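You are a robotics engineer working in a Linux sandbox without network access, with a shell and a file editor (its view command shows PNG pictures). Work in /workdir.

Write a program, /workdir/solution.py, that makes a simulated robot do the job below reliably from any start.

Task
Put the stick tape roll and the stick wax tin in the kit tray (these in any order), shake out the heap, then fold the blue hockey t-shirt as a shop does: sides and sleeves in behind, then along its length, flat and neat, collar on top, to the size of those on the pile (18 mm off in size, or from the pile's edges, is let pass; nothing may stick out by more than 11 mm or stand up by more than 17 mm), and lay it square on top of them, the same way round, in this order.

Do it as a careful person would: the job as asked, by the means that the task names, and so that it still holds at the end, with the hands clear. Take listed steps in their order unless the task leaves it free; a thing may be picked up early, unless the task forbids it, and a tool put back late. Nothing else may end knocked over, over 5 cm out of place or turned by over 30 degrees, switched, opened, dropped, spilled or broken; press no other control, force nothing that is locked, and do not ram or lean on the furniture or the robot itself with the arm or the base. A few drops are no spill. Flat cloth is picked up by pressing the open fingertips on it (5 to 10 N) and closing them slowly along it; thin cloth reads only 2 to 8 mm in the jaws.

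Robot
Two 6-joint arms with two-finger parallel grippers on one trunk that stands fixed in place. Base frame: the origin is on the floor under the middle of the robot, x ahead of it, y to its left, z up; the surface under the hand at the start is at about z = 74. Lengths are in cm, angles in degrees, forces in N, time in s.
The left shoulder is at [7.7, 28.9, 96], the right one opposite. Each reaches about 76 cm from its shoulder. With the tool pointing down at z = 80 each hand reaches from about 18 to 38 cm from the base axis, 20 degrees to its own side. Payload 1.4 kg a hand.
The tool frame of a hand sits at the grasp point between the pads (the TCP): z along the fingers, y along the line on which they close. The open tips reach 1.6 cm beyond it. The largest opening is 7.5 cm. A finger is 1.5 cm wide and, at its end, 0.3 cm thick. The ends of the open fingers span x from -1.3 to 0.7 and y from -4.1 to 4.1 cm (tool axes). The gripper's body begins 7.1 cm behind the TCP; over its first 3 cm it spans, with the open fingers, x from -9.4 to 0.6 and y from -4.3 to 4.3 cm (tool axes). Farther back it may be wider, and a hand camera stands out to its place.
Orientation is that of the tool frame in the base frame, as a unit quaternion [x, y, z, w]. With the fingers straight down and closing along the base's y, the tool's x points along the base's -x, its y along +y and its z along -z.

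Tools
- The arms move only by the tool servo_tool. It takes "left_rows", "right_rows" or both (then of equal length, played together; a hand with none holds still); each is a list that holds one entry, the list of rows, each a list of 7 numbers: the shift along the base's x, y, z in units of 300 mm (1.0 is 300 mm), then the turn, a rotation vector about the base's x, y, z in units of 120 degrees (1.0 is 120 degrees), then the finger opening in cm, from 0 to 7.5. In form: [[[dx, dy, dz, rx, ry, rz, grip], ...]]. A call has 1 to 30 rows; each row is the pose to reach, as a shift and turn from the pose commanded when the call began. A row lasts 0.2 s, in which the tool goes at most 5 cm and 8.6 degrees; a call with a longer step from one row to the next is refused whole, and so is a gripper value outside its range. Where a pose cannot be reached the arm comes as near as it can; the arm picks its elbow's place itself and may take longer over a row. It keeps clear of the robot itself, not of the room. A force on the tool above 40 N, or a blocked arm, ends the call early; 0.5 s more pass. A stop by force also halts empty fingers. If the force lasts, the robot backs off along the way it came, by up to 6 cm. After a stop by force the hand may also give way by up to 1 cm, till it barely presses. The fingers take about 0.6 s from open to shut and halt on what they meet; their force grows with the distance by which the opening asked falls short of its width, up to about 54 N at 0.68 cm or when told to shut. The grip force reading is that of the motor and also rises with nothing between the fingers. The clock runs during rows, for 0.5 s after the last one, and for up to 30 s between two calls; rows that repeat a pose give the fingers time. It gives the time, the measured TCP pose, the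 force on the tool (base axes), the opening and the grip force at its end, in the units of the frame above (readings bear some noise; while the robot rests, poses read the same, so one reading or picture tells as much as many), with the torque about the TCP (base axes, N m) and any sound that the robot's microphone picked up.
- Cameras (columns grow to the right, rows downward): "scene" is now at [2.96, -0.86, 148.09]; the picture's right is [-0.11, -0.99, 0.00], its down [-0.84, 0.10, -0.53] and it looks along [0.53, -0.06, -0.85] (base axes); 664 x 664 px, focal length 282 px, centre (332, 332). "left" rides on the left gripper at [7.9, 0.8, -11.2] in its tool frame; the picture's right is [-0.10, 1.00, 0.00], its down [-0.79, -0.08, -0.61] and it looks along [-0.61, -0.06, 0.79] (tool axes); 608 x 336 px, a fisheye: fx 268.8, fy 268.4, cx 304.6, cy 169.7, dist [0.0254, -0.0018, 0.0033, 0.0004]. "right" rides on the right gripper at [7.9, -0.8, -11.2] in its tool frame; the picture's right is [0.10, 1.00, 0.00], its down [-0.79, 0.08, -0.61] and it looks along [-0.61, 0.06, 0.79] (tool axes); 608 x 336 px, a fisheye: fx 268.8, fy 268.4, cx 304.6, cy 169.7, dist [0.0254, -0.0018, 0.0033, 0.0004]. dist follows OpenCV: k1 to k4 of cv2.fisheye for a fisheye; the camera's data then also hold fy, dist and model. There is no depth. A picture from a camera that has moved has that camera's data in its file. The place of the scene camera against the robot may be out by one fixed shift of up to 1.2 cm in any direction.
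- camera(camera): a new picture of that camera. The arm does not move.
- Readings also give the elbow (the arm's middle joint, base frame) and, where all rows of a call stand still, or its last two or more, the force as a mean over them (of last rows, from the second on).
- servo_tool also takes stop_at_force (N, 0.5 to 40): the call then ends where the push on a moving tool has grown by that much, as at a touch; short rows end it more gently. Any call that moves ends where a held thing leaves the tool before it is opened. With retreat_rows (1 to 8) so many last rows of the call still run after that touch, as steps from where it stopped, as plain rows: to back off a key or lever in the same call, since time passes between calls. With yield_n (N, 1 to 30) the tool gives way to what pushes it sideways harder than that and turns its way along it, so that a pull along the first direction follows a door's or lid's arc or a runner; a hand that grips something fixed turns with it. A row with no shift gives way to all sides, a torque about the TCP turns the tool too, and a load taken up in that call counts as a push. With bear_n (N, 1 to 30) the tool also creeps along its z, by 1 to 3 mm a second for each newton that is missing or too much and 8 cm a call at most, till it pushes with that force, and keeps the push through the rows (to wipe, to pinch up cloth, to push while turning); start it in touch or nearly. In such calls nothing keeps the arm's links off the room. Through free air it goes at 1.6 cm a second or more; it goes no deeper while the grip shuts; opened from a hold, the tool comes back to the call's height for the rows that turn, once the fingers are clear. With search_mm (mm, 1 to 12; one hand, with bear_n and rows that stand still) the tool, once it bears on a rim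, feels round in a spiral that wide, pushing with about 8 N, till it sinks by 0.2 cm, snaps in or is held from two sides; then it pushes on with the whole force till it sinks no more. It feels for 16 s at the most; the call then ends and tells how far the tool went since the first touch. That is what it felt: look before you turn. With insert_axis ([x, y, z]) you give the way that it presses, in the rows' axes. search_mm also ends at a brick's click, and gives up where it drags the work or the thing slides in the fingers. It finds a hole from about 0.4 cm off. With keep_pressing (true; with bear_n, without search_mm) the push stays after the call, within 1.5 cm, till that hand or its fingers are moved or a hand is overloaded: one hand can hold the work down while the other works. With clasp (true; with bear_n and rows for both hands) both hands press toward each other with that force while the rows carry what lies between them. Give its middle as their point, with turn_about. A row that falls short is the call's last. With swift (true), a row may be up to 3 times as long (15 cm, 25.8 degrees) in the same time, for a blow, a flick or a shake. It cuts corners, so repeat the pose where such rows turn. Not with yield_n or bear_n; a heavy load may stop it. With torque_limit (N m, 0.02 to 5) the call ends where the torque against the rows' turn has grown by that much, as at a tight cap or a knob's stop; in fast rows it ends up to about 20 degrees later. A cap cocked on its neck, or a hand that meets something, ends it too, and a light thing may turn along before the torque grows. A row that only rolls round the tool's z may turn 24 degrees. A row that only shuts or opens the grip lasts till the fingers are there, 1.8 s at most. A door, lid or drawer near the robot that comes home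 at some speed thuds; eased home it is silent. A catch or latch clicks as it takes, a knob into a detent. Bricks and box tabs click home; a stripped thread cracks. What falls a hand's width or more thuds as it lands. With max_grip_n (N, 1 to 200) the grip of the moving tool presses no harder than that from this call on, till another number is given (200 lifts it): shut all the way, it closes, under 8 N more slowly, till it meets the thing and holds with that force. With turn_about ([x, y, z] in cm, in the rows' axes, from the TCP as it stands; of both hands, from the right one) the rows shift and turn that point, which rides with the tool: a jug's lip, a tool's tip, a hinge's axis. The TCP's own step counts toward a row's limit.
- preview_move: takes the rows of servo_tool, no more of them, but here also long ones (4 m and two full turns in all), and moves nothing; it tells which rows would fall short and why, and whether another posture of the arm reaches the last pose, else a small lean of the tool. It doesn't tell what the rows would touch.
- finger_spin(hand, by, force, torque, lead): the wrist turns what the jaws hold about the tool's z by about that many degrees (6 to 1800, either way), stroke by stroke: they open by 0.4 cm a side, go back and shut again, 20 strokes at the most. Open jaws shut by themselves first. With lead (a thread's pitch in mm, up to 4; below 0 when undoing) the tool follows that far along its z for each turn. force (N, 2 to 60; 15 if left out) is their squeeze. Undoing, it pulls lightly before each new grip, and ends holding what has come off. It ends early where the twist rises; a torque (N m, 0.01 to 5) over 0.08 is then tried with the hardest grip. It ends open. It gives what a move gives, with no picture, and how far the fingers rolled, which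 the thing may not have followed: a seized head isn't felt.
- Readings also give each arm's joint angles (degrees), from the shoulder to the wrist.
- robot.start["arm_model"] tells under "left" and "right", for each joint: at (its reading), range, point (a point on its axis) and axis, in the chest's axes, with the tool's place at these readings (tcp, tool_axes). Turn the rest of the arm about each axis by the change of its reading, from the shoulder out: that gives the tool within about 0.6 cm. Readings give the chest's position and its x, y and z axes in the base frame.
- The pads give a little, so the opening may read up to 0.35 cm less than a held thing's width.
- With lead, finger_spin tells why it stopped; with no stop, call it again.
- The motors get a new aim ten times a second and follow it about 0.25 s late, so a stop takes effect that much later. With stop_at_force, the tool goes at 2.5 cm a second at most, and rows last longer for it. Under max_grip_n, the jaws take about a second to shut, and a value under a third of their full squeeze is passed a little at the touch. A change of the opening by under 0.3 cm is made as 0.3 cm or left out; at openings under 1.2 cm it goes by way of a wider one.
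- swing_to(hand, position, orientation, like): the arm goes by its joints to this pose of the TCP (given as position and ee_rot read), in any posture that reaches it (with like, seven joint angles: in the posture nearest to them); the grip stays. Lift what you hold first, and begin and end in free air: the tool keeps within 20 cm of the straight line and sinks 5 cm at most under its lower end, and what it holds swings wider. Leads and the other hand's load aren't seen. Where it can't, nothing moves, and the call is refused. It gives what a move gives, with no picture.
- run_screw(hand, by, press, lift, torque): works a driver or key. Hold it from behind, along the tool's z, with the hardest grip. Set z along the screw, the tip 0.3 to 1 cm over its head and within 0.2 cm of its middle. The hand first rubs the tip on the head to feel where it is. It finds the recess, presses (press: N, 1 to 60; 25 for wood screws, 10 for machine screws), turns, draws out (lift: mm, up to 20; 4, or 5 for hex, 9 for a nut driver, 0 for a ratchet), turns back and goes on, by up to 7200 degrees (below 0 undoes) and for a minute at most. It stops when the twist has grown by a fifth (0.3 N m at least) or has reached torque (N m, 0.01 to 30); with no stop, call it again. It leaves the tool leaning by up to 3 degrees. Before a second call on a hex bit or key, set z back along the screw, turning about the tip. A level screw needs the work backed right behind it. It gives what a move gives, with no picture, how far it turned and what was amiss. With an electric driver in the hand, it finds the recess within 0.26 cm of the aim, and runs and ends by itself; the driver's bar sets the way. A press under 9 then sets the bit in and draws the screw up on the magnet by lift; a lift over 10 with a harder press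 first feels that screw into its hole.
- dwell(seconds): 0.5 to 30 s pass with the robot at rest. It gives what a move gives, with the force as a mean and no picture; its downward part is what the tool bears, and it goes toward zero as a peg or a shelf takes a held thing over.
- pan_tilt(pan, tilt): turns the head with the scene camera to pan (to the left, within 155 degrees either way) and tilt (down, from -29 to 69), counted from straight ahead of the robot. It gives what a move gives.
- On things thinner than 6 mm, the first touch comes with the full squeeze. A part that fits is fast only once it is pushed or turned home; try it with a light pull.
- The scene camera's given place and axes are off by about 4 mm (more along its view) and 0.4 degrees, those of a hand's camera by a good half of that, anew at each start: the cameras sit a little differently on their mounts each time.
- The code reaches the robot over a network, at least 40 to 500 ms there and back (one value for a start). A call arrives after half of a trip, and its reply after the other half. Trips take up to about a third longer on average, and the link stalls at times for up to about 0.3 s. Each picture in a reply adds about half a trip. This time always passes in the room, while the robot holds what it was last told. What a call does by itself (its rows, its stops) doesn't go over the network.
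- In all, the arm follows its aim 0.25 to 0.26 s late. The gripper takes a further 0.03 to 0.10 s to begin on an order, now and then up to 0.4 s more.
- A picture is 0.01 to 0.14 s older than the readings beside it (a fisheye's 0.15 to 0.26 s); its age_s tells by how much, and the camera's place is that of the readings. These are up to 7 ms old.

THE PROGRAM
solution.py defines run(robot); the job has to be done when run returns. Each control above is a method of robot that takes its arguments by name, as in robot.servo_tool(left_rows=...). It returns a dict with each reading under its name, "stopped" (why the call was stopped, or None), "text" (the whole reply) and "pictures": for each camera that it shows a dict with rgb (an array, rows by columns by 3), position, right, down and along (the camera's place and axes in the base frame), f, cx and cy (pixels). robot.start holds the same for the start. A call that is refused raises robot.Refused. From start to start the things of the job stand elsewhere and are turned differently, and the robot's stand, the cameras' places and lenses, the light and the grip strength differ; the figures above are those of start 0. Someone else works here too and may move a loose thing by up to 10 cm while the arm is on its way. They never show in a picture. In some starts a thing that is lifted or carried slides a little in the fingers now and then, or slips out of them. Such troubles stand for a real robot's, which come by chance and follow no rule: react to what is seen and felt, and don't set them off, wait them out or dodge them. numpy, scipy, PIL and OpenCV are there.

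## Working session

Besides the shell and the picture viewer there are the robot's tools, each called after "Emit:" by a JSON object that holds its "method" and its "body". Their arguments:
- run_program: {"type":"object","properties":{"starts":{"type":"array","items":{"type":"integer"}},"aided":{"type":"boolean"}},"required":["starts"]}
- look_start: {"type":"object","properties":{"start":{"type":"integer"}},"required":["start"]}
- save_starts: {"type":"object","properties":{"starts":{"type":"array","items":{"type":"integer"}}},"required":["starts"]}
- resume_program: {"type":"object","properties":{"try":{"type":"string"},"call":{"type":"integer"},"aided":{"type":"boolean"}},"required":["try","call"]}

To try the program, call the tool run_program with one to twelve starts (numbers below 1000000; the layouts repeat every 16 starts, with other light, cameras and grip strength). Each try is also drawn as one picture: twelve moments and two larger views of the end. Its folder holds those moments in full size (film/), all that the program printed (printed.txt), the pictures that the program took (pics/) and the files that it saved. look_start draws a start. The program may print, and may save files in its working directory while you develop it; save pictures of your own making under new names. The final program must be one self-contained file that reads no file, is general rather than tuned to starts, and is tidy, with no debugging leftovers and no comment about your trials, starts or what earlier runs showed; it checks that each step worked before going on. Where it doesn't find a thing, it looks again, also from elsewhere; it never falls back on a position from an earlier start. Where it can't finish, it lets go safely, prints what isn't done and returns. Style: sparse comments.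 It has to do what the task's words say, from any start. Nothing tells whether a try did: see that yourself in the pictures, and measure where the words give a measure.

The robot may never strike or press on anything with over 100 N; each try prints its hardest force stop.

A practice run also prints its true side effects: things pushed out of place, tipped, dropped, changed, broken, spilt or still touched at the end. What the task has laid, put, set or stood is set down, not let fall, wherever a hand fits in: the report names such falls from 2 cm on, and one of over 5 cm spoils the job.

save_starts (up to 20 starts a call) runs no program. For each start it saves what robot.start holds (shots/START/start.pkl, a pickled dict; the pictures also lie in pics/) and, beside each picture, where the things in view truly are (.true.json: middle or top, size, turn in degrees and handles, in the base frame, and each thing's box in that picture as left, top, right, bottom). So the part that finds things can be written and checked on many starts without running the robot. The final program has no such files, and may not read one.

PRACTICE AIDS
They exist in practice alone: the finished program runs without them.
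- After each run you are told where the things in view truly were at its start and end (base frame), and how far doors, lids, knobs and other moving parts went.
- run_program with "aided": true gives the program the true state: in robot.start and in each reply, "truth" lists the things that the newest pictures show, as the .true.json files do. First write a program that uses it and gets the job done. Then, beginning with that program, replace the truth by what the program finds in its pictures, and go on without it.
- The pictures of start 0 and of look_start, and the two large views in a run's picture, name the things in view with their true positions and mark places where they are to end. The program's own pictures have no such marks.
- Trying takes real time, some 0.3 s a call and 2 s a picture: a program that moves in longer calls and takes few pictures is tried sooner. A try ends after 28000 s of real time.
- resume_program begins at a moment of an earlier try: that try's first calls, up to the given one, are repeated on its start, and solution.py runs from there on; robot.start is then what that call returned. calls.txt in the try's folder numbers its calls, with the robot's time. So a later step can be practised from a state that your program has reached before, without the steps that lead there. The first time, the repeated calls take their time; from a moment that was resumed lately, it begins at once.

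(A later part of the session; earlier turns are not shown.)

```bash
cd /workdir/dev; cat main.py dbg.py o1.py mk.sh; cat lib.py
```

```text
# ---------------------------------------------------------------- the job

def recognise(A, view, mask, near, done):
    """The step that the t-shirt is ready for, and its frame. near: its frame after the last step, if known."""
    printed = print_area(view, mask, 1.2) > 6
    seen = ~overhang(A)
    if A.packet:
        guess, size = A.packet
        guesses = guess, Frame(GRID[view.cloth(1.5 + float(drape(A, guess.o)))].mean(0), guess.yaw)
        F, cover = max((fit_packet(view, G, size, lambda points: drape(A, points)) for G in guesses), key=lambda f: f[1])
        log('PACKET AT', F.o, F.yaw, cover)  # DEV
        A.packet = (F, size) if cover > 0.6 else None
        if A.packet:
            return square_up if norm(F.o - A.pile.o) < 8 else stack, F
    if near is not None and done[-1:] not in ([shake_out], [lay_again]):
        points = GRID[view.cloth(1.2 if printed else 0.9)]
        along, overhangs = near.local(points)[:, 0], points[:, 0] < A.edge + 1
        cut = overhangs.any() and not printed
        F, length, sides = oblong(points[along > along[overhangs].max() + 1] if cut else points, near.yaw)
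        widths = np.diff(sides)[:-1]
        log('OBLONG', F.o, F.yaw, length, 'print', print_area(view, mask, 1.2), '\n', sides.T, np.diff(sides).T)  # DEV
        if 16.0 < widths.min() and widths.max() < OPT.get('wide', 25):
            if printed and 20 < length < 27:
                curled = print_area(view, mask, 1.2) < 54 and smooth_collar not in done[-2:-1]
                return smooth_collar if curled else measure_packet, F
            if not printed and (25 if cut else 45) < length < 52:
                return fold_strip, Frame(F(length - LENGTH, 0), F.yaw)
        F, misfit = fit_shirt(mask, 1, near.yaw, seen)
        log('FIT', 1, F.o, F.yaw, misfit, fold_line(view, F))  # DEV
        if not printed and misfit < 1.0 and all(b and 6 < b < 14.8 for b in fold_line(view, F)):
            return fold_second_side, F
    F, misfit = fit_shirt(mask, seen=seen)
    log('FIT', 0, F.o, F.yaw, misfit)  # DEV
    if COUNT.get('laid', 0) < OPT.get('relay', 0) and not printed and misfit < 2.5 and abs(F.yaw) < 30 and sleeve_tips(A, mask, F): return lay_again, F  # DEV
    if not printed and abs(F.yaw) < 30:
        if misfit < OPT.get('limit', 0.8) and plan_first_side(A, F, None)[0] < 90:
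            return fold_first_side, F
        if misfit < 2.5 and done[-3:] != [lay_again] * 3 and sleeve_tips(A, mask, F):
            return lay_again, F
    return shake_out, None


def fold_and_stack(A):
    """Looks before each step, and starts over by shaking the t-shirt out if a fold has gone wrong."""
    F, failures, done = None, 0, []
    F = OPT.get('hint')  # DEV
    for attempt in range(OPT.get('steps', 30)):
        try:
            view = look_for(A, lambda view: view if area(view.plan('blue') & on_table(A)) > 30 else None)
            if view is None:
                return False
            mask = view.cloth(0.4)
            facts(A, 'look')  # DEV
            step, F = recognise(A, view, mask, F, done) if failures < 3 else (shake_out, None)
            mark(A, step.__name__, F)  # DEV
            if stop_here(A, step): return False  # DEV
            done.append(step)
            F, failures = step(A, view, mask, F), 0
            if F is STACKED or done[-4:] == [square_up] * 4:
                return True
        except Trouble as trouble:
            print('Trying again:', trouble)
            log('TROUBLE', trouble)  # DEV
            failures += 1
            recover(A)
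    return False


def run(robot):
    log('WALL', time.time())  # DEV
    if START == 100: return  # DEV
    A = Arms(Counted(robot))
    try:
        A.park(angle=85)
        A.robot.pan_tilt(pan=HEAD[0], tilt=HEAD[1])
        A.edge, A.end = find_table(A.scene())
        A.pile = look_for(A, find_pile)
        log('edge', A.edge, A.end, OPT)
        log('left out', stow_both(A))
        try:
            log('DONE', fold_and_stack(A))
        except TimeUp:
            log('TIME UP')
            A.robot.limit = 1e9
            recover(A)
        if A.tray_home:
            log('HOME', bring_tray(A, [A.tray_home]))
        A.park()
    except Exception:
        log(traceback.format_exc())
        facts(A, 'fail', True)


import os, time, traceback
LOG = open('log.txt', 'a') if __name__ != 'lib' else None
T0 = time.time()
START = int(os.getcwd().split('start')[-1].split('_')[0]) if 'start' in os.getcwd() else 0


def log(*a):
    with np.printoptions(precision=1, suppress=True, linewidth=200):
        print(*[round(x, 2) if isinstance(x, float) else x for x in a], file=LOG, flush=True)


def state(A, hand, tag=''):
    r = A.last
    log(f"{tag:8s} t={r['clock']:.1f} real={time.time() - T0:.0f}", hand, 'tip', A.felt_tip(hand), 'cmd', A.tip(hand), 'F', r[hand + '_ft_force'], 'w', r[hand + '_width'], 'gf', r[hand + '_grasp_force'], r['stopped'] or '')


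def keep(A, tag):
    import json
    from PIL import Image
    if not hasattr(A, 'pic'): return
    os.makedirs('tags', exist_ok=True)
    name = f"tags/{int(A.last['clock']):04d}_{tag}_{A.pic[0]}"
    Image.fromarray(A.pic[1]['rgb']).save(name + '.png')
    json.dump({k: (v.tolist() if isinstance(v, np.ndarray) else v) for k, v in A.pic[1].items() if k != 'rgb'}, open(name + '.json', 'w'), default=str)


def side_view(A, centre, bearings, distance, height, tag):
    if not OPT.get('sides'): return
    for b in bearings:
        R = tool(b, 45); p = xyz(centre - distance * dirv(b), TABLE + height) - TIP * R[:, 2]
        if margin('right', p, R) > 3 and margin('right', p + 6 * UP, R) > 1 and (p + R @ CAMERA)[0] > 18:
            A.travel({'right': (p, R, 7.5)}, clear=TABLE + 13); A.last = A.robot.dwell(seconds=0.5); A.picture('right'); keep(A, tag)
            return True


def press_test(A, F):
    if not OPT.get('press'): return
    for a, b in OPT['press']:
        p = F(a, b); R = stance(A, 'right', p, F.yaw, 90)[1]
        if R is None: continue
        A.travel({'right': (xyz(p + A.offset['right'], TABLE + 9.5) - TIP * R[:, 2], R, 7.0)}, clear=TABLE + 12)
        A.move('right', A.cmd['right'][0] - 4.0 * UP, n=4, stop_at_force=10)
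        A.play({'right': [A.now('right')] * 4}, bear_n=5); state(A, 'right', 'press')
        A.move('right', A.cmd['right'][0] + 7.0 * UP, n=3)
        facts(A, 'pressed', True)


def facts(A, tag='', shoot=False):
    if shoot:
        A.picture('scene')
    keep(A, tag)
    sh = [t for t in getattr(A, 'truth', None) or [] if 'blue' in t['name']]
    if sh:
        pts = np.array(sh[0]['own_corners'] + [sh[0]['neck']])
        log('  PTS', tag, f"t={A.last['clock']:.0f}", ' '.join('%s(%.1f,%.1f,%.1f)' % (n, *p) for n, p in zip('hR hL sL sR nk'.split(), pts)), 'top', sh[0]['top_z'])


import pickle
RUN = int(os.getcwd().split('/')[-1][:3]) if os.getcwd().split('/')[-1][:3].isdigit() else 0


class TimeUp(Exception):
    pass


class Counted:
    def __init__(self, robot, n=0):
        self.r, self.n, self.start, self.Refused = robot, n, robot.start, robot.Refused
        self.limit = OPT.get('real', 1e9)

    def __getattr__(self, name):
        def call(**k):
            if time.time() - T0 > self.limit and name == 'camera' and k['camera'] == 'scene':
                raise TimeUp()
            self.n += 1
            return getattr(self.r, name)(**k)
        return call


def mark(A, name, *args):
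    d = {k: v for k, v in A.__dict__.items() if k not in ('robot', 'last', 'pic')}
    flat = lambda v: ('F', v.o, v.yaw) if hasattr(v, 'yaw') else v
    if d.get('packet'): d['packet'] = None
    pickle.dump(({k: flat(v) for k, v in d.items()}, [flat(v) for v in args]), open(f'mark_{A.robot.n}.pkl', 'wb'))
    log('MARK', name, A.robot.n)
    return args[0] if args else None


def restore(robot, run, n):
    A = Arms(Counted(robot, n))
    d, args = pickle.load(open(f'/workdir/runs/{run}/mark_{n}.pkl', 'rb'))
    full = lambda v: Frame(*v[1:]) if isinstance(v, tuple) and isinstance(v[0], str) else v
    A.__dict__.update({k: full(v) for k, v in d.items()})
    return (A, *map(full, args))


COUNT = {}


def stop_here(A, step):
    COUNT[step.__name__] = COUNT.get(step.__name__, 0) + 1
    return A.last['clock'] > OPT.get('clock', 1e9) or step.__name__ == OPT.get('until') or COUNT.get('shake_out', 0) > OPT.get('shakes', 99) or COUNT.get('laid', 0) >= OPT.get('lays', 99)



_ways = {7: (17, 16, 3, 2, 2.0, 2.5), 9: (15, 12, 2, 1, 2.0, 2.5), 11: (17, 16, 3, 0.5, 1.5, 2.5), 1: (20, 12, 0, 2, 3.0, 2.5),
         23: (15, 18, 6, 1, 2.5, 2.5), 25: (13, 10, 1, 0.5, 2.5, 2.5), 27: (17, 16, 3, 4, 2.0, 2.5), 17: (17, 14, 2, 1, 1.0, 2.5),
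         39: (17, 14, 2, 0, 3.5, 2.5), 41: (20, 20, 4, 1, 2.0, 2.5), 43: (17, 14, 2, 1, 2.0, 4.5), 33: (17, 14, 2, 1, 2.0, 1.4)}
OPT = dict(real=1000, low=2.5, ways=[_ways.get(START, _ways[7])], relay=9, lays=1)
#!/bin/bash
cd /workdir/dev; cat lib.py vis.py things.py moves.py fold.py heap.py tow.py dbg.py main.py "$@" > ../solution.py; python3 -c "import ast;ast.parse(open('../solution.py').read())"
"""Stows the tape roll and the wax tin, opens out and folds the t-shirt, and lays it on the pile."""
import math
import numpy as np
import cv2
from scipy.optimize import least_squares
from scipy.spatial.transform import Rotation as Rot

SIDE = {'left': 1, 'right': -1}
OTHER = {'left': 'right', 'right': 'left'}
TABLE = 74.0
TIP = 1.6
UP = np.array([0.0, 0.0, 1.0])


class Trouble(Exception):
    """A step did not go as planned; the caller looks again."""


# ---------------------------------------------------------------- geometry

def norm(v):
    return np.linalg.norm(v, axis=-1)


def unit(v):
    v = np.asarray(v, float)
    return v / max(norm(v), 1e-9)


def rot(axis, deg):
    return Rot.from_rotvec(unit(axis) * math.radians(deg)).as_matrix()


def heading(v):
    return math.degrees(math.atan2(v[1], v[0]))


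def dirv(deg):
    return np.stack([np.cos(np.radians(deg)), np.sin(np.radians(deg))], -1)


def wrap(a, period=360.0):
    return (a + period / 2) % period - period / 2


def beyond(value, limit):
    return np.maximum(value - limit, 0)


def xyz(p, z):
    p = np.asarray(p, float)
    return np.concatenate([p[..., :2], np.broadcast_to(np.asarray(z, float), p.shape[:-1])[..., None]], -1)


def through(points, step=4.0, n=None):
    """Evenly spaced points along a polyline, without its first."""
    points = np.array(points, float)
    s = np.r_[0, np.cumsum(norm(np.diff(points, axis=0)))]
    n = n or max(1, math.ceil(s[-1] / step))
    return np.stack([np.interp(np.arange(1, n + 1) / n * s[-1], s, c) for c in points.T], 1)


def climb(score, start, spread, levels=5):
    q, step = np.array(start, float), np.array(spread, float)
    best = score(q)
    for _ in range(levels):
        for _ in range(12):
            before = best
            for move in np.concatenate([np.diag(step), -np.diag(step)]):
                value = score(q + move)
                if value > best:
                    q, best = q + move, value
            if best == before:
                break
        step /= 2
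    return q, best


class Frame:
    """Axes on the table: a runs along the heading yaw, b to the left of it."""

    def __init__(self, origin, yaw):
        self.o, self.yaw, self.u, self.v = np.array(origin, float)[:2], yaw, dirv(yaw), dirv(yaw + 90)

    def __call__(self, a, b, height=None):
        p = self.o + np.multiply.outer(a, self.u) + np.multiply.outer(b, self.v)
        return p if height is None else xyz(p, TABLE + height)

    def local(self, p):
        d = np.asarray(p)[..., :2] - self.o
        return np.stack([d @ self.u, d @ self.v], -1)


# ---------------------------------------------------------------- the arms' build

LIMITS = np.array([[-110, 110], [-88, 118], [2, 162], [-88, 88], [2, 178], [-118, 118]], float)
CAMERA = np.array([7.9, 0.0, -11.2])
GIRTH = np.array([6.0, 5.8, 4.6, 4.3, 4.5, 7.3, 4.0, 2.5, 2.0, 2.0, 9.2])


def base_of(hand):
    return np.array([6.0, 30.0 * SIDE[hand]])


def radial(hand, p):
    return heading(np.asarray(p)[:2] - base_of(hand))


def stretch_to(hand, p):
    return norm(np.asarray(p)[..., :2] - base_of(hand))


def tool(yaw, pitch=0.0):
    """Fingers down, facing yaw and closing across it; pitch leans the tips forward."""
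    return rot(UP, yaw) @ rot([0, 1, 0], -pitch) @ np.diag([-1.0, 1.0, -1.0])


def yaw_of(R):
    """The heading that the tool would face if it were stood upright."""
    upright = rot(np.cross(R[:, 2], -UP), math.degrees(math.acos(np.clip(-R[2, 2], -1, 1)))) @ R
    return heading(-upright[:2, 0])


def ik(hand, p, R):
    """Joint angles, and by how much the arm could stretch farther."""
    wrist = np.asarray(p, float) - 4.4 * R[:, 0] - 16.7 * R[:, 2]
    turn = radial(hand, wrist)
    u, n = xyz(dirv(turn), 0), xyz(dirv(turn + 90), 0)
    side = float(np.clip(R[:, 2] @ n, -1, 1))
    d = unit(R[:, 2] - side * n)
    pitch = (math.degrees(math.atan2(d @ u, d[2])) + 60) % 360 - 60
    fore = wrist - 7.35 * d - xyz(base_of(hand), 96)
    r, h = fore @ u - 2.0, fore[2]
    bend = math.acos(np.clip((r * r + h * h - 26.4 ** 2 - 25.22 ** 2) / (2 * 26.4 * 25.22), -1, 1))
    shoulder = math.degrees(math.atan2(r, h) - math.atan2(25.22 * math.sin(bend), 26.4 + 25.22 * math.cos(bend)))
    elbow = math.degrees(bend) + 13.76
    x0 = np.cross(n, d)
    roll = math.degrees(math.atan2(np.cross(x0, R[:, 0]) @ R[:, 2], x0 @ R[:, 0]))
    q = np.array([turn, shoulder, elbow, pitch - shoulder - elbow, 90 + math.degrees(math.asin(side)), roll])
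    return q, 51.62 - math.hypot(r, h)


def chain(hand, q):
    """Shoulder, elbow, the two wrist joints, the TCP and the tool's axes."""
    u, n = xyz(dirv(q[0]), 0), xyz(dirv(q[0] + 90), 0)
    upper, fore, d = (math.sin(a) * u + math.cos(a) * UP for a in np.radians([q[1], q[1] + q[2] - 13.76, q[1:4].sum()]))
    joints = np.cumsum([xyz(base_of(hand), 96) + 2 * u, 26.4 * upper, 25.22 * fore, 7.35 * d], 0)
    z = math.sin(math.radians(q[4])) * d - math.cos(math.radians(q[4])) * n
    x = rot(z, q[5]) @ np.cross(n, d)
    return joints, joints[3] + 16.7 * z + 4.4 * x, np.stack([x, np.cross(z, x), z], 1)


def skeleton(hand, p, R):
    """Centres of the balls, of radius GIRTH, that stand for the arm."""
    q = ik(hand, p, R)[0]
    shoulder, elbow, wrist, roll = chain(hand, q)[0]
    bracket = wrist - 24.5 * rot(xyz(dirv(q[0] + 90), 0), q[1] + q[2]) @ UP
    gripper = p + np.array([[-4.4, 0, -10], [-2.2, 0, -4.5], [0, 0, 0], CAMERA]) @ R.T
    return np.array([shoulder, elbow, (bracket + wrist) / 2, (bracket + 3 * wrist) / 4, wrist, roll, *gripper, bracket])


def gap_between(left, right):
    a, b = skeleton('left', *left[:2]), skeleton('right', *right[:2])
    return float((norm(a[:, None] - b) - GIRTH[:, None] - GIRTH).min())


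def margin(hand, p, R):
    """Room left to the joints' ends and to the trunk, in degrees (a centimetre counts as four)."""
    q, slack = ik(hand, p, R)
    wrist, camera = np.abs(p + np.array([[-4.4, 0, -16.7], CAMERA]) @ R.T)
    trunk = min(norm(np.maximum(point - box, 0)) - radius for point, box, radius in
                ((wrist, (16.5, 41, 99), 7.5), (camera, (9, 36, 100), 2.5), (camera, (16.5, 14, 86), 3.5)))
    return min(4 * slack, 4 * trunk, float(np.minimum(q - LIMITS[:, 0], LIMITS[:, 1] - q).min()))


def tip_pose(hand, tip, R, need=4.0):
    """The tool with its fingertips at tip, leaned for reach or off the trunk by as little as it takes."""
    axis, best = xyz(dirv(radial(hand, tip) - 90), 0), (-1e9, None)
    for off_trunk in range(0, 41, 5) if tip[0] < 34 else (0,):
        for lean in range(0, 96, 2) if stretch_to(hand, tip) > 33 else sorted(range(-40, 70, 2), key=abs):
            R2 = rot([0, 1, 0], off_trunk) @ rot(axis, lean) @ R
            pose = (tip - TIP * R2[:, 2], R2)
            room = margin(hand, *pose)
            if room >= need:
                return pose
            best = max(best, (room, pose), key=lambda b: b[0])
    return best[1]


def facing_within(hand, p, yaw):
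    return tool(radial(hand, p) + np.clip(wrap(yaw - radial(hand, p)), -105, 105))


def leaned(hand, p, R, need=3.0):
    return tip_pose(hand, p + TIP * R[:, 2], R, need)[1]


def turn_between(Ra, Rb):
    return Rot.from_matrix(Rb @ Ra.T).as_rotvec()


def blend(a, b, t):
    return (a[0] + (b[0] - a[0]) * t, Rot.from_rotvec(turn_between(a[1], b[1]) * t).as_matrix() @ a[1],
            a[2] + (b[2] - a[2]) * t)


def steps_needed(a, b, step=4.8, turn=8.3):
    return max(1, math.ceil(norm(b[0] - a[0]) / step), math.ceil(np.degrees(norm(turn_between(a[1], b[1]))) / turn))


def giving_way(hand, p, R, angle):
    """The pose leaned about the fingertips, with the wrist toward the hand's own side."""
    return tip_pose(hand, p + TIP * R[:, 2], rot([1, 0, 0], -SIDE[hand] * angle) @ R, 1.0) if angle > 0 else (p, R)


def kept_apart(rows):
    """Leans both tools wherever the arms would meet."""
    def leaning(i, angle):
        return {h: (*giving_way(h, *rows[h][i][:2], angle), rows[h][i][2]) for h in SIDE}

    n = len(rows['left'])
    need = np.array([next((a for a in range(0, 36, 4) if gap_between(**leaning(i, a)) > 2.2), 36) for i in range(n)])
    need = (need - 5 * np.abs(np.arange(n)[:, None] - np.arange(n))).max(1)
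    fixed = [leaning(i, need[i]) for i in range(n)]
    return {h: [f[h] for f in fixed] for h in SIDE}


# ---------------------------------------------------------------- moving

class Arms:
    """Keeps the commanded poses. A row is (TCP, tool axes, opening) in the base frame."""

    def __init__(self, robot):
        self.robot, self.last = robot, robot.start
        self.cmd = {h: self.pose(h) for h in SIDE}
        self.grip = {h: min(7.5, round(self.width(h), 1)) for h in SIDE}
        self.unsure = {h: True for h in SIDE}
        self.offset = {h: np.zeros(2) for h in SIDE}
        self.floor = {h: 0.3 for h in SIDE}
        self.white = {}
        self.edge, self.end = BOX[0], BOX[3]
        self.tray = self.tray_home = self.pile = self.packet = None

    def pose(self, hand):
        return np.array(self.last[hand + '_position'], float), Rot.from_quat(self.last[hand + '_ee_rot']).as_matrix()

    def pos(self, hand):
        return self.pose(hand)[0]

    def width(self, hand):
        return self.last[hand + '_width']

    def now(self, hand):
        return (*self.cmd[hand], self.grip[hand])

    def tip(self, hand):
        return self.cmd[hand][0] + TIP * self.cmd[hand][1][:, 2]

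    def felt_tip(self, hand):
        p, R = self.pose(hand)
        return p + TIP * R[:, 2]

    def play(self, rows, **options):
        """Plays rows (hand -> list) and tells whether they ran to their end."""
        n = max(len(r) for r in rows.values())
        rows = {h: [self.now(h)] + r + r[-1:] * (n - len(r)) for h, r in rows.items()}
        k = 3 if options.get('swift') else 1
        fine = {h: [] for h in rows}
        for i in range(n):
            m = max(steps_needed(r[i], r[i + 1], 4.8 * k, 8.3 * k) for r in rows.values())
            for h, r in rows.items():
                fine[h] += [blend(r[i], r[i + 1], (j + 1) / m) for j in range(m)]
        total = len(fine[h])
        for i in range(0, total, 30):
            args = {h + '_rows': [[[*((p - self.cmd[h][0]) / 30).tolist(),
                                    *(np.degrees(turn_between(self.cmd[h][1], R)) / 120).tolist(),
                                    float(np.clip(g, 0, 7.5))] for p, R, g in r[i:i + 30]]] for h, r in fine.items()}
            self.last = self.robot.servo_tool(**args, **options)
            cut = bool(self.last['stopped']) or any('out of reach' in key for key in self.last)
            if cut: log('   !', self.last['stopped'], [(k, self.last[k]) for k in self.last if 'out of reach' in k])  # DEV
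            for h, r in fine.items():
                p, R, self.grip[h] = r[i:i + 30][-1]
                self.cmd[h] = (np.array(p, float), R)
                if cut:
                    self.cmd[h], self.unsure[h] = self.pose(h), True
                elif 'bear_n' in options:
                    self.cmd[h], self.unsure[h] = (self.pos(h), R), True
                elif self.unsure[h] and i + 30 >= total and p[2] > TABLE + 6:
                    self.cmd[h], self.unsure[h] = self.pose(h), False
            if cut:
                return False
        return True

    def line(self, hand, p=None, R=None, grip=None, n=1, step=4.5, start=None):
        a = start or self.now(hand)
        b = (a[0] if p is None else np.asarray(p, float), a[1] if R is None else R, a[2] if grip is None else grip)
        n = max(n, steps_needed(a, b, step))
        return [(*blend(a, b, (i + 1) / n)[:2], b[2]) for i in range(n)]

    def move(self, hand, p=None, R=None, grip=None, n=1, **options):
        return self.play({hand: self.line(hand, p, R, grip, n)}, **options)

    def swing(self, hand, start, p, R, grip):
        """Rows that go round the arm's base, by way of its joint angles."""
        qa, qb = ik(hand, *start[:2])[0], ik(hand, p, R)[0]
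        ea, eb = start[0] - chain(hand, qa)[1], p - chain(hand, qb)[1]
        way = []
        for t in np.arange(1, 60) / 60:
            _, at, axes = chain(hand, qa + (qb - qa) * t)
            at = at + ea * (1 - t) + eb * t
            way.append((xyz(at, max(at[2], min(start[0][2], p[2]))), axes, grip))
        way.append((p, R, grip))
        rows = [start]
        for a, b in zip(way, way[1:]):
            if steps_needed(rows[-1], b) > 1:
                rows.append(a)
        return [(at, leaned(hand, at, axes, 1.0), grip) for at, axes, _ in rows[1:]] + way[-1:]

    def route(self, hand, p, R, grip=None, clear=TABLE + 11):
        """Up, across at a safe height, and down to the pose."""
        rows = [self.now(hand)]
        p0, R0, grip0 = rows[0]
        if p0[2] < clear - 1:
            rows += self.line(hand, xyz(p0, clear), leaned(hand, xyz(p0, clear), R0))
        over = xyz(p, max(p[2], clear))
        rows += self.swing(hand, rows[-1], over, leaned(hand, over, R) if p[2] < clear else R, grip0 if grip is None else grip)
        if p[2] < clear:
            rows += self.line(hand, p, R, start=rows[-1], step=3.5)
        return rows[1:]

    def together(self, ways):
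        """Plays the hands' rows, holding one back for as long as it takes to keep the arms apart."""
        def delayed(rows):
            late = {h: [self.now(h)] * max(rows * SIDE[h], 0) + ways[h] for h in SIDE}
            n = max(map(len, late.values()))
            return {h: way + way[-1:] * (n - len(way)) for h, way in late.items()}

        def worth(rows):
            return min(3.0, *map(gap_between, *delayed(rows).values())) - 0.01 * abs(rows)

        return self.play(delayed(max(range(-20, 21, 4), key=worth)) if len(ways) == 2 else ways)

    def travel(self, goals, clear=TABLE + 11):
        if not self.together({h: self.route(h, *goal, clear=clear) for h, goal in goals.items()}):
            raise Trouble('an arm did not get there')

    def aside(self, hand, angle=50):
        return xyz(base_of(hand) + 29 * dirv(angle * SIDE[hand]), 94), tool(angle * SIDE[hand])

    def park(self, *hands, angle=50):
        away = [h for h in hands or SIDE if norm(self.cmd[h][0] - self.aside(h, angle)[0]) > 3]
        if away:
            self.together({h: self.route(h, *self.aside(h, angle)) for h in away})

    def trace(self, hand, tips, R=None):
        """Rows that take the fingertips through tips while the tool turns evenly to R."""
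        R0 = self.cmd[hand][1]
        R = tool(yaw_of(R0)) if R is None else R
        here, there = radial(hand, self.cmd[hand][0]), radial(hand, tips[-1])
        yaws = [here + wrap(yaw_of(R0) - here), there + wrap(yaw_of(R) - there)]
        leans = [turn_between(tool(yaw), axes) for yaw, axes in zip(yaws, (R0, R))]
        rows = []
        for t, tip in zip(np.arange(1, len(tips) + 1) / len(tips), tips):
            lean = Rot.from_rotvec(leans[0] * (1 - t) + leans[1] * t).as_matrix()
            rows.append((*tip_pose(hand, np.asarray(tip, float), lean @ tool(yaws[0] * (1 - t) + yaws[1] * t)), self.grip[hand]))
        return rows

    def glide(self, paths, step=3.5, **options):
        """paths: hand -> (way points of the fingertips, tool axes at the end or None for upright)."""
        ways = {h: [self.tip(h), *points] for h, (points, _) in paths.items()}
        n = max(len(through(way, step)) for way in ways.values())
        rows = {h: self.trace(h, through(ways[h], n=n), R) for h, (_, R) in paths.items()}
        return self.play(kept_apart(rows) if len(rows) == 2 else rows, **options)

    def picture(self, camera):
        reply = self.robot.camera(camera=camera)
        self.truth, self.pic = reply.get('truth'), (camera, reply['pictures'][camera])  # DEV
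        return reply['pictures'][camera]

    def scene(self):
        view = View(self.picture('scene'), arms={h: self.pose(h) for h in SIDE}, white=self.white.get('scene'))
        self.white['scene'] = view.white
        return view

    def close_up(self, hand):
        view = View(self.picture(hand), fingers=(*self.pose(hand), self.width(hand)), white=self.white.get(hand))
        self.white[hand] = view.white
        return view
```

```bash
cd /workdir/dev; cat moves.py fold.py
```

```text
# ---------------------------------------------------------------- handling cloth

HOVER = 2.8
TRUNK = 17.0
PITCHES = (0, 6, -6, 12, -12, 18, -18, 24, 29, 33, 37, 40, 43)


def can_stand(A, hand, p, R, spare=0.0):
    """Whether the fingertips can come down at p, and spare cm farther out."""
    at = xyz(p + A.offset[hand], TABLE) - TIP * R[:, 2]
    camera = at + R @ CAMERA
    if camera[0] < TRUNK or A.tray and camera[2] < TABLE + 7 and distance_to_box(A.tray, TRAY, camera) < 3.5:
        return False
    return all(margin(hand, at + d, R) >= 2.5 for d in (xyz(spare * dirv(radial(hand, at)), 0), HOVER * UP - [1.4, 0, 0]))


def stance(A, hand, points, yaw, slack=40):
    """Cost and tool axes for the fingertips to stand level at the points, closing across the line of yaw or nearly."""
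    points, found = np.reshape(points, (-1, 2)), [(math.inf, None)]
    for off in range(-slack, slack + 1, 10):
        for facing in (yaw + off, yaw + off + 180):
            turned = abs(wrap(facing - radial(hand, points.mean(0))))
            for pitch, spare in ((pitch, spare) for spare in (2.0, 0.7) for pitch in PITCHES if turned < 112):
                R = tool(facing, pitch)
                if all(can_stand(A, hand, p, R, spare) for p in points):
                    gap = min(gap_between(**{**A.cmd, hand: (xyz(p + A.offset[hand], TABLE) - TIP * R[:, 2], R)}) for p in points)
                    cost = abs(off) * min(1, 45 / slack) ** 2 + 0.8 * abs(pitch) + 0.1 * turned - 15 * spare + 20 * max(3 - gap, 0)
                    found.append((cost, R))
                    break
    return min(found, key=lambda f: f[0])


def pitch_of(R):
    return math.degrees(math.asin(R[:2, 2] @ dirv(yaw_of(R))))


def sight(A, hand, p, mask, height, trust):
    """Learns how far from the scene camera's places the hand finds the cloth, trusting the distance in part."""
    shift, misfit = shift_of_outline(A.close_up(hand), mask, p, A.offset[hand], height + A.floor[hand])
    facing = dirv(yaw_of(A.cmd[hand][1]))
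    log('  outline', hand, 'at', p, 'was', A.offset[hand], 'now', shift, 'misfit', misfit, 'pitch', pitch_of(A.cmd[hand][1]), 'yaw', heading(facing))  # DEV
    found = misfit < 0.9 and norm(shift) < 6
    if found:
        A.offset[hand] = shift + facing * (facing @ (A.offset[hand] - shift)) * (1 - trust)
    return found


def touch(A, hand, p, R, opening, mask=None, thick=0.3, force=6, tilt=0):
    """Sets the open fingertips on the cloth at p, the hand's camera correcting the place. Returns where they are."""
    if R is None:
        raise Trouble('the cloth is out of reach')
    base = PILE_TOP if A.pile and distance_to_box(A.pile, PILE, p) < 1 else 0.0
    over = xyz(p + A.offset[hand], TABLE + base + thick + HOVER) - TIP * R[:, 2]
    if norm(over - A.cmd[hand][0]) < 6:
        A.move(hand, over, R, opening, n=2)
    else:
        A.travel({hand: (over, R, opening)}, clear=TABLE + 10 + base + 2 * thick)
    if mask is not None and not sight(A, hand, p, mask, base + thick, np.interp(pitch_of(R), (10, 40), (1, 0.35))) and thick < 0.5:
        raise Trouble('the t-shirt is not where it was')
    steeper = (tool(yaw_of(R), pitch) for pitch in np.arange(pitch_of(R), 47, 2))
    R = rot(xyz(dirv(yaw_of(R)), 0), tilt) @ next((R2 for R2 in steeper if can_stand(A, hand, p, R2, 1.2)), R)
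    aim = xyz(p + A.offset[hand] - 1.8 * R[:2, 2], TABLE + base + A.floor[hand] + 0.6)
    low = A.tip(hand) + aim - A.felt_tip(hand) - TIP * R[:, 2]
    before = A.last[hand + '_ft_force'][2]
    for again in (False, True):
        rows = A.line(hand, A.cmd[hand][0] + (2.0 + thick) * UP) if again else []
        A.play({hand: rows + [(low + lift * UP, R, opening) for lift in (1.2 + thick, 0.6, 0)]})
        for _ in range(3):
            A.play({hand: [A.now(hand)] * 4}, bear_n=force)
            if A.last[hand + '_ft_force'][2] - before > 0.4 * force:
                break
        A.floor[hand] = float(np.clip(A.felt_tip(hand)[2] - TABLE - base - 0.2, -0.3, 1.2))
        if mask is None or thick > 1.3 or not sight(A, hand, p, mask, base + thick, 0.8):
            return p
        miss = p + A.offset[hand] - A.felt_tip(hand)[:2]
        state(A, hand, 'touch'); log('    miss', miss, 'along, across', Frame((0, 0), yaw_of(R)).local(miss))  # DEV
        if again or norm(miss) < 0.9:
            return p - miss
        low = low + xyz(miss, 0)


def holds(A, hand):
    return A.grip[hand] == 0 and 0.03 < A.width(hand) < 2.5


def pinch(A, hand, p, yaw, inward, mask, opening=2.8, thick=0.3, least=0.15, **leeway):
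    """Pinches the cloth at p; after a miss, farther in, wider and tilted. Returns the point that the inner finger took."""
    usual = A.offset[hand]
    for force, tilt, enough in ((6, 0, least), (8, 5, least), (8, -5, least / 2), (10, 0, 0)):
        R = stance(A, hand, p, yaw, **leeway)[1]
        taken = touch(A, hand, p, R, opening, mask, thick, force, tilt)
        at, R = A.cmd[hand]
        openings = [*np.arange(opening - 0.6, 1.25, -0.6), 0, 0]
        A.play({hand: [(at + 0.02 * (-1) ** i * UP, R, g) for i, g in enumerate(openings)]}, bear_n=force)
        state(A, hand, 'shut')  # DEV
        at = A.cmd[hand][0]
        for lift in (0.0, 0.5, 1.0):
            if A.width(hand) > 0.03 and (A.last[hand + '_grasp_force'] < 30 or A.width(hand) > 1.5):
                A.move(hand, at + lift * UP, grip=0, n=3)
                state(A, hand, 'wait')  # DEV
        state(A, hand, 'closed' if holds(A, hand) and A.width(hand) >= enough else f'MISS{tilt}')  # DEV
        if holds(A, hand) and A.width(hand) >= enough:
            A.offset[hand] = (A.offset[hand] + usual) / 2
            return taken + R[:2, 1] * np.sign(R[:2, 1] @ inward) * opening / 2
        A.move(hand, grip=opening)
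        p, opening = p + inward, min(opening + 0.4, 7.5)
    raise Trouble('the cloth does not come up in the fingers')


def make_way(A, hand, shift=(0, 0)):
    """Raises what the hand holds a little and leans the wrist out of the other arm's way."""
    p, R = A.cmd[hand]
    A.move(hand, *giving_way(hand, p + xyz(shift, 2.0), tool(yaw_of(R)), 28), n=3)


def check_hold(A, hands):
    if not all(holds(A, h) for h in hands):
        raise Trouble('the cloth has slipped from the fingers')


def carry(A, paths, step=3.5, **options):
    for _ in range(3):
        whole = A.glide(paths, step, **options)
        check_hold(A, paths)
        if whole or max(norm(A.felt_tip(h) - points[-1]) for h, (points, _) in paths.items()) < 3.5:
            return
        if 'force' in str(A.last['stopped']):
            break
        paths = {h: ([p for p in points if norm(p - points[-1]) <= norm(A.tip(h) - points[-1])], R) for h, (points, R) in paths.items()}
    raise Trouble('the move with the cloth was cut short')


def nudge(A, shifts, step=1.5):
    carry(A, {h: ([A.tip(h) + shift], A.cmd[h][1]) for h, shift in shifts.items()}, step)


def to_height(A, hand, height):
    return UP * (TABLE + A.floor[hand] + height - A.felt_tip(hand)[2])


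def let_go(A, onward, opening=2.5):
    """Opens, strokes on along the given shifts to uncurl the cloth's end, and lifts."""
    rows = {}
    for h, shift in onward.items():
        tip, R = A.tip(h), A.cmd[h][1]
        way = [tip + xyz(shift, 0) * k + UP * z for k, z in ((0.5, 0.1), (1, 0.4), (1.2, 3), (1.2, 7))]
        rows[h] = [(*A.cmd[h], opening)] + [(*tip_pose(h, p, R, 1.0), opening) for p in way]
    A.play(kept_apart(rows) if len(rows) == 2 else rows)


def set_down(A, hands, height=3.0):
    if hands:
        A.glide({h: ([A.tip(h) + UP * min(to_height(A, h, height)[2], -0.1)], A.cmd[h][1]) for h in hands})
        let_go(A, {h: (0, 0) for h in hands}, 4.0)


def slide(A, start, end):
    """Presses on the folded cloth at start and draws it over the table."""
    options = {h: stance(A, h, [start, *through([start, end], n=3)], heading(end - start), 30) for h in SIDE}
    hand = min(options, key=lambda h: options[h][0])
    touch(A, hand, start, options[hand][1], 7.0, force=4)
    at, R = A.cmd[hand]
    A.play({hand: [(at + xyz(p - start, 0), R, 7.0) for p in through([start, end + 1.5 * unit(end - start)], 1.8)]}, bear_n=4)
    state(A, hand, 'slid'); log('    wanted', end + A.offset[hand])  # DEV
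    A.play({hand: [(*tip_pose(hand, A.tip(hand) + z * UP, A.cmd[hand][1], 1.0), 7.0) for z in (2, 6)]})


# ---------------------------------------------------------------- where to fold

HALF = np.array([9.3, 9.3])
HELD = np.array([(1.8, 15.2), (37.4, 23.9)])
LENGTH = 48.6
LEFT_AT_HEM, RIGHT_AT_HEM = ('left', 'right'), ('right', 'left')


def strain(hand, points, height=0.0, facing=None):
    """How awkward it is for the fingertips to be at the points."""
    points = np.reshape(points, (-1, 2))
    if facing is not None:
        height -= 0.13 * beyond(abs(wrap(facing - radial(hand, points[0]), 180)), 15)
    far = stretch_to(hand, points)
    over = beyond(far, 58 + height)
    return float((over + 0.5 * over ** 2 + 4 * beyond(22 + 0.4 * np.clip(far - 44, 0, 16), points[:, 0])).sum())


def crowding(boxes, points, room):
    short = [beyond(room, distance_to_box(box, size, points).min()) for box, size in zip(boxes, (TRAY, PILE)) if box]
    return float(sum(3 * s + 1.5 * s ** 2 for s in short))


def hem_hold(A, G, s):
    """The point of the side seam nearest to the hem that lies on the table."""
    return G(1.8 + beyond(A.edge + 0.8, G(1.8, s * 16.1)[0]), s * 16.1)


def cuff_holds(G, s):
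    """Points along the cuff, from the sleeve's tip back."""
    back = np.arange(9.0)
    return G(37.8 - 0.88 * back, s * (25.2 - 0.45 * back))


def side_cost(A, boxes, G, s, hands):
    """For taking up the side s of the t-shirt at G, with one hand at the hem corner and one at the cuff."""
    at_cuff, cuff = min(((strain(hands[1], p, 2.5) + 6 * i, p) for i, p in enumerate(cuff_holds(G, s)[::2])), key=lambda o: o[0])
    hem, camera = hem_hold(A, G, s), cuff - 12 * dirv(radial(hands[1], cuff))
    return (strain(hands[0], hem, np.interp(hem[0], (23, 30, 50), (-8, -5, 0))) + at_cuff
            + 3 * beyond(G.local(hem)[0], 2.3) ** 1.5 + crowding(boxes, np.array([hem, cuff]), 5)
            + crowding(boxes, camera, 4) * (stretch_to(hands[1], cuff) > 57))


def turned_in_cost(G, s, hands):
    return sum(strain(h, G(a, s * (2 * half - b - 1.0)), 5) for h, (a, b), half in zip(hands, HELD, HALF))


def shoulder_pull(A, G):
    """How far the strip at G has to slide toward its hem for both hands to reach its shoulders, and at what cost."""
    def cost(pull):
        return (sum(strain(h, G(46.4 - pull, s * 9.5), -1, G.yaw - s * 32) for h, s in SIDE.items())
                + beyond(A.edge - 13, G(-pull, 0)[0]) ** 1.5 + 0.15 * pull + 2 * (pull > 0))

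    pull = min(range(0, 31, 2), key=cost)
    return pull, cost(pull)


def rolling_place(A, G):
    """How far along its length the strip at G has to move for the last fold, and at what cost."""
    def cost(ahead):
        hands = sum(strain(h, G(ahead + 44, s * 8.3), 12 + 6 * math.sin(math.radians(G.yaw))) + strain(h, G(ahead + 5, s * 8.3), 2)
                    for h, s in SIDE.items())
        return hands + 0.6 * (beyond(A.edge + 0.5, G(ahead, np.array([-10, 10]))[:, 0]) ** 1.5).sum() + 0.03 * ahead

    ahead = min(range(-10, 30, 2), key=cost)
    return ahead, cost(ahead)


def plan_second_side(A, F, boxes):
    """Cost and place for turning in the right side, once it is held, and for the fold after that."""
    def cost(G, drawn_by):
        rim = np.concatenate([G(np.arange(0, 52, 3.0), b) for b in (-10.4, 10.4)])
        return (turned_in_cost(G, -1, LEFT_AT_HEM) + shoulder_pull(A, G)[1] + rolling_place(A, G)[1] + crowding(boxes, rim, 2.5)
                + 0.5 * drawn_by + 5 * (drawn_by > 0))

    return min(((cost(G, d), G) for d in (0, 5, 10) for G in [Frame(F(0, -d), F.yaw)]), key=lambda o: o[0])


def plan_first_side(A, F, tray):
    """Cost, place and hands for drawing the open t-shirt by its left side to where all the folds are within reach."""
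    boxes = (tray, A.pile)

    def cost(q, hands):
        G = Frame(q, q[2])
        rim = np.concatenate([G(np.arange(0, 52, 3.0), b) for b in (-10.4, 10.4)])
        moved = norm(G.o - F.o) + 0.4 * abs(G.yaw - F.yaw)
        return (strain(hands[1], G(37.4, 21.4), 15) + turned_in_cost(G, 1, hands) + side_cost(A, boxes, G, -1, LEFT_AT_HEM)
                + plan_second_side(A, G, boxes)[0] + crowding(boxes, rim, 2.5)
                + 0.1 * moved + 0.25 * abs(G.yaw - F.yaw) + 12 * (moved > 0) + 2 * beyond(G.o[0], F.o[0] + 0.2 * (G.o - F.o)[1]))

    options = []
    for hands in (LEFT_AT_HEM, RIGHT_AT_HEM):
        start = min(((F.o[0], y, yaw) for y in range(-10, 9, 6) for yaw in (-10, 2)), key=lambda q: cost(q, hands))
        for q in (climb(lambda q: -cost(q, hands), start, (2, 3, 4), 3)[0], (*F.o, F.yaw)):
            options.append((cost(q, hands) + side_cost(A, boxes, F, 1, hands), Frame(q, q[2]), hands))
    return min(options, key=lambda o: o[0])


# ---------------------------------------------------------------- folding

def first_in_reach(A, hand, points, yaw, slack):
    return next((p for p in points if all(stance(A, hand, p + [d, 0], yaw, slack)[1] is not None for d in (-0.5, 0.5))), points[-1])


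def take_side(A, F, mask, s, hands):
    """Returns the points of the t-shirt that the hands hold, as (a, distance from the middle line)."""
    H, S = fit_part(mask, F, (4, s * 18)), fit_part(mask, F, (34, s * 24))
    H = F if F(0, s * 18)[0] < A.edge else H
    log('  parts', H(0, s * 18) - F(0, s * 18), H.yaw - F.yaw, S(33, s * 24) - F(33, s * 24), S.yaw - F.yaw)  # DEV
    seam = hem_hold(A, H, s) + np.arange(9)[:, None] * H.u
    corner = first_in_reach(A, hands[0], seam, F.yaw + s * 25, 50)
    at_hem = pinch(A, hands[0], corner, F.yaw + s * 25, 0.2 * F.u - 0.8 * s * F.v, mask, slack=50)
    make_way(A, hands[0], -s * F.v)
    cuff = first_in_reach(A, hands[1], cuff_holds(S, s), S.yaw + s * 10, 40)
    at_cuff = pinch(A, hands[1], cuff, S.yaw + s * 10, -0.4 * S.u - 0.5 * s * S.v, mask)
    return np.array([H.local(at_hem), S.local(at_cuff)]) * [1, s]


def draw_side(A, G, s, hands, held, heights):
    """Draws the t-shirt to G by the held side."""
    ends = {h: G(a, s * (b - 0.22 * z), z) + xyz(A.offset[h], 0) for h, (a, b), z in zip(hands, held, heights)}
    carry(A, {h: ([xyz(0.8 * A.tip(h) + 0.2 * end, end[2]), end], tool(G.yaw)) for h, end in ends.items()}, 2.0)
    facts(A, 'drawn', True)  # DEV


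def turn_in(A, G, s, hands, held, aims):
    """Folds the held side over, the hands' cameras telling how wide the flap is."""
    paths = {}
    for h, (a, b), aim, short in zip(hands, held, aims, (3.4, 2.7)):
        first, crest = A.tip(h), 1.7 + 0.58 * (b - 9.8)
        end = G(a + 0.4, s * (2 * aim - b + short), 2.6 + A.floor[h]) + xyz(A.offset[h], 0)
        arch = [xyz(first + (end - first) * t, max(TABLE + A.floor[h] + crest * k, first[2] * (t < 0.6)))
                for t, k in ((0.1, 0.5), (0.28, 0.9), (0.5, 1), (0.78, 0.72))]
        paths[h] = ([*arch, end], facing_within(h, end, G.yaw - s * 22))
    carry(A, paths, 3.0)
    for look in range(2):
        shifts = {}
        for h, (a, b), aim in zip(hands, held, aims):
            view, tip, z = A.close_up(h), A.felt_tip(h)[:2], 0.6 + A.floor[h]
            flap = middling(cloth_ends(view, tip + np.arange(-5, 4.1)[:, None] * G.u, s * G.v, z, b - 3))
            wide = 0.75 * (look == 0) if flap is None else b - 1.5 - flap - aim
            if h == hands[0]:
                hem = middling(cloth_ends(view, tip - s * np.arange(2.5, 6)[:, None] * G.v, -G.u, z - 0.3, a + 6))
                along = 0.0 if hem is None else np.clip(a + 0.4 - hem, -3, 3)
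            log('  flap', h, 'held', a, b, 'aim', aim, 'flap', flap, 'wide', wide, 'hem', hem, 'tip', A.felt_tip(h), 'floor', A.floor[h], 'pitch', pitch_of(A.cmd[h][1]))  # DEV
            shifts[h] = xyz(along * G.u - s * G.v * np.clip(1.8 * wide, -1.2, 6), 0) + to_height(A, h, 2.0)
        if look and max(map(norm, shifts.values())) < 1.0:
            break
        nudge(A, shifts)
    facts(A, 'held', True)  # DEV
    let_go(A, {h: -2.5 * s * G.v for h in SIDE})
    return G


def fold_first_side(A, view, mask, F):
    cost, G, hands = plan_first_side(A, F, A.tray)
    log('place', G.o, G.yaw, hands, cost, 'without the tray', plan_first_side(A, F, None)[0])  # DEV
    if in_the_way(A.tray) and cost > plan_first_side(A, F, None)[0] + 8 and clear_tray(A):
        return F
    too_far = stretch_to(hands[1], cuff_holds(F, 1)[0]) > 66 and norm(G.o - F.o) > 5
    if too_far and clear_tray(A):
        return F
    held = take_side(A, F, mask, 1, hands)
    if too_far:
        G = Frame((max(A.edge, 24), -6), 0)
        draw_side(A, G, 1, hands, held, (2.0, 2.5))
        let_go(A, {h: 2.5 * G.v for h in SIDE})
        return G
    if norm(G.o - F.o) > 0:
        draw_side(A, G, 1, hands, held, (max(4.0, norm(held[0] - HALF_SHIRT[0]) + 1.5), 11.5))
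    return turn_in(A, G, 1, hands, held, HALF - 0.3)


def fold_line(view, F):
    """How far the cloth goes to the left at the hem and at the sleeves."""
    return [middling(cloth_ends(view, F(a, 0 * a), F.v, 0.8, 32)) for a in (np.arange(1.5, 12), np.arange(28.0, 44))]


def fold_second_side(A, view, mask, F):
    """Makes up for what the first fold is too wide or too narrow."""
    aims = HALF - [0.3, 0] + np.clip(HALF - fold_line(view, F), -2.4, 2.4)
    log('   first', cloth_ends(view, F(np.arange(1.5, 48, 3), np.zeros(16)), F.v, 0.8, 22), aims)  # DEV
    G, held = plan_second_side(A, F, (A.tray, A.pile))[1], take_side(A, F, mask, -1, LEFT_AT_HEM)
    log('place 2', G.o, F.o)  # DEV
    if norm(G.o - F.o) > 0:
        draw_side(A, G, -1, LEFT_AT_HEM, held, (3.0, 5.0))
    return turn_in(A, G, -1, LEFT_AT_HEM, held, aims)


def fold_strip(A, view, mask, F):
    """Slides the strip within reach if it has to, or else folds it along its length."""
    pull = shoulder_pull(A, F)[0]
    log('pull', pull, rolling_place(A, F))  # DEV
    if pull:
        a = next((a for a in range(6 + pull // 3, 44) if F(a - pull, 0)[0] > max(A.edge + 2.5, 24)), 44)
        slide(A, F(a, 0), F(a - pull, 0))
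        return F
    side_view(A, F(34, 0), [90, 80, 70, 60], 18, 1.5, 'strip')  # DEV
    points = GRID[mask]
    for h, s in SIDE.items():
        out = dirv(F.yaw + s * 58)
        corner = points[np.argsort(points @ out)[-6:]].mean(0)
        pinch(A, h, corner - 1.6 * out, F.yaw - s * 32, -0.6 * out, mask, 3.0, 0.9, slack=20)
    return roll_over(A, F)


def roll_over(A, F):
    """Draws the strip into place and rolls its upper half over the lower, low enough to keep the sleeves in."""
    a, b = np.array([F.local(A.felt_tip(h) - xyz(A.offset[h], 0)) for h in SIDE]).T
    span, yaws = abs(b[0] - b[1]) / 2 - 0.2, {h: yaw_of(A.cmd[h][1]) for h in SIDE}

    def over(G, way, face=85):
        return {h: ([G(a, s * span, z + A.floor[h]) + xyz(A.offset[h], 0) for a, z in way],
                    facing_within(h, G(way[-1][0], s * span), yaws[h] + wrap(G.yaw - s * face - yaws[h], 180))) for h, s in SIDE.items()}

    draw = max(rolling_place(A, Frame(F(0, b.mean()), F.yaw))[0], 1)
    H = Frame(F(draw, b.mean()), F.yaw)
    carry(A, over(H, [(a.mean() - draw + 1, 3), (44, 8)], 32), 2.5)
    lower = A.scene().plan('blue', TABLE + 0.6) & drawn(H(np.array([4, 22, 22, 4]), np.array([-18, -18, 18, 18])))
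    facts(A, 'ahead'); log('HEM', 'draw', draw, H.o, H.yaw, 'span', span, area(lower))  # DEV
    if area(lower) > 300:
        seen = oblong(GRID[lower], F.yaw)[0]
        log('HEM', seen.o, seen.yaw)  # DEV
        if abs(seen.yaw - F.yaw) < 14 and abs(H.local(seen.o)[1]) < 6:
            H = Frame(seen(-4, 0), seen.yaw)
    carry(A, over(H, [(35, 7.5), (24, 7.5)]), 3.5)
    carry(A, over(H, [(16, 8), (11, 7.5)]), 3.5)
    for look in range(2):
        to_hem, to_side = {}, {}
        for h, s in SIDE.items():
            view, tip, z = A.close_up(h), A.felt_tip(h)[:2], 0.6 + A.floor[h]
            hem = middling(cloth_ends(view, tip - s * np.arange(0.0, 4)[:, None] * H.v, -H.u, z, 17))
            to_hem[h] = H.local(tip - A.offset[h])[0] if hem is None else hem
            to_side[s] = middling(cloth_ends(view, tip - (to_hem[h] - np.arange(0.7, 3, 0.5))[:, None] * H.u, s * H.v, z, 6))
            log('  sights', h, hem, to_side[s], H.local(tip - A.offset[h]))  # DEV
        sideways = 0.0 if None in to_side.values() else np.clip((to_side[1] - to_side[-1]) / 2, -2.5, 2.5)
        if look: break  # DEV
        ends = {h: A.tip(h) + xyz(H.u * (7.0 - to_hem[h]) + H.v * sideways, 0) for h in SIDE}
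        carry(A, {h: ([end, end + to_height(A, h, OPT.get('low', 2.5))], A.cmd[h][1]) for h, end in ends.items()}, 1.5)
    facts(A, 'down', True)  # DEV
    let_go(A, {h: -6.0 * H.u - 1.5 * s * H.v for h, s in SIDE.items()})
    return Frame(H(24, 0), H.yaw + 180)


def smooth_collar(A, view, mask, F):
    """Strokes the collar's end forward where it has curled back over the print."""
    start, end = F(8, 0), F(24, 0)
    options = {h: stance(A, h, [start, F(21, 0)], F.yaw, 30) for h in SIDE}
    hand = min(options, key=lambda h: options[h][0])
    touch(A, hand, start, options[hand][1], 7.0, force=3)
    A.move(hand, A.cmd[hand][0] + 4.5 * UP, n=3)
    low, stroke = A.tip(hand) + to_height(A, hand, 2.0), xyz(end - start, 0)
    A.glide({hand: ([low, low + stroke, low + stroke + 5 * UP], A.cmd[hand][1])}, 2.0)
    return F
```

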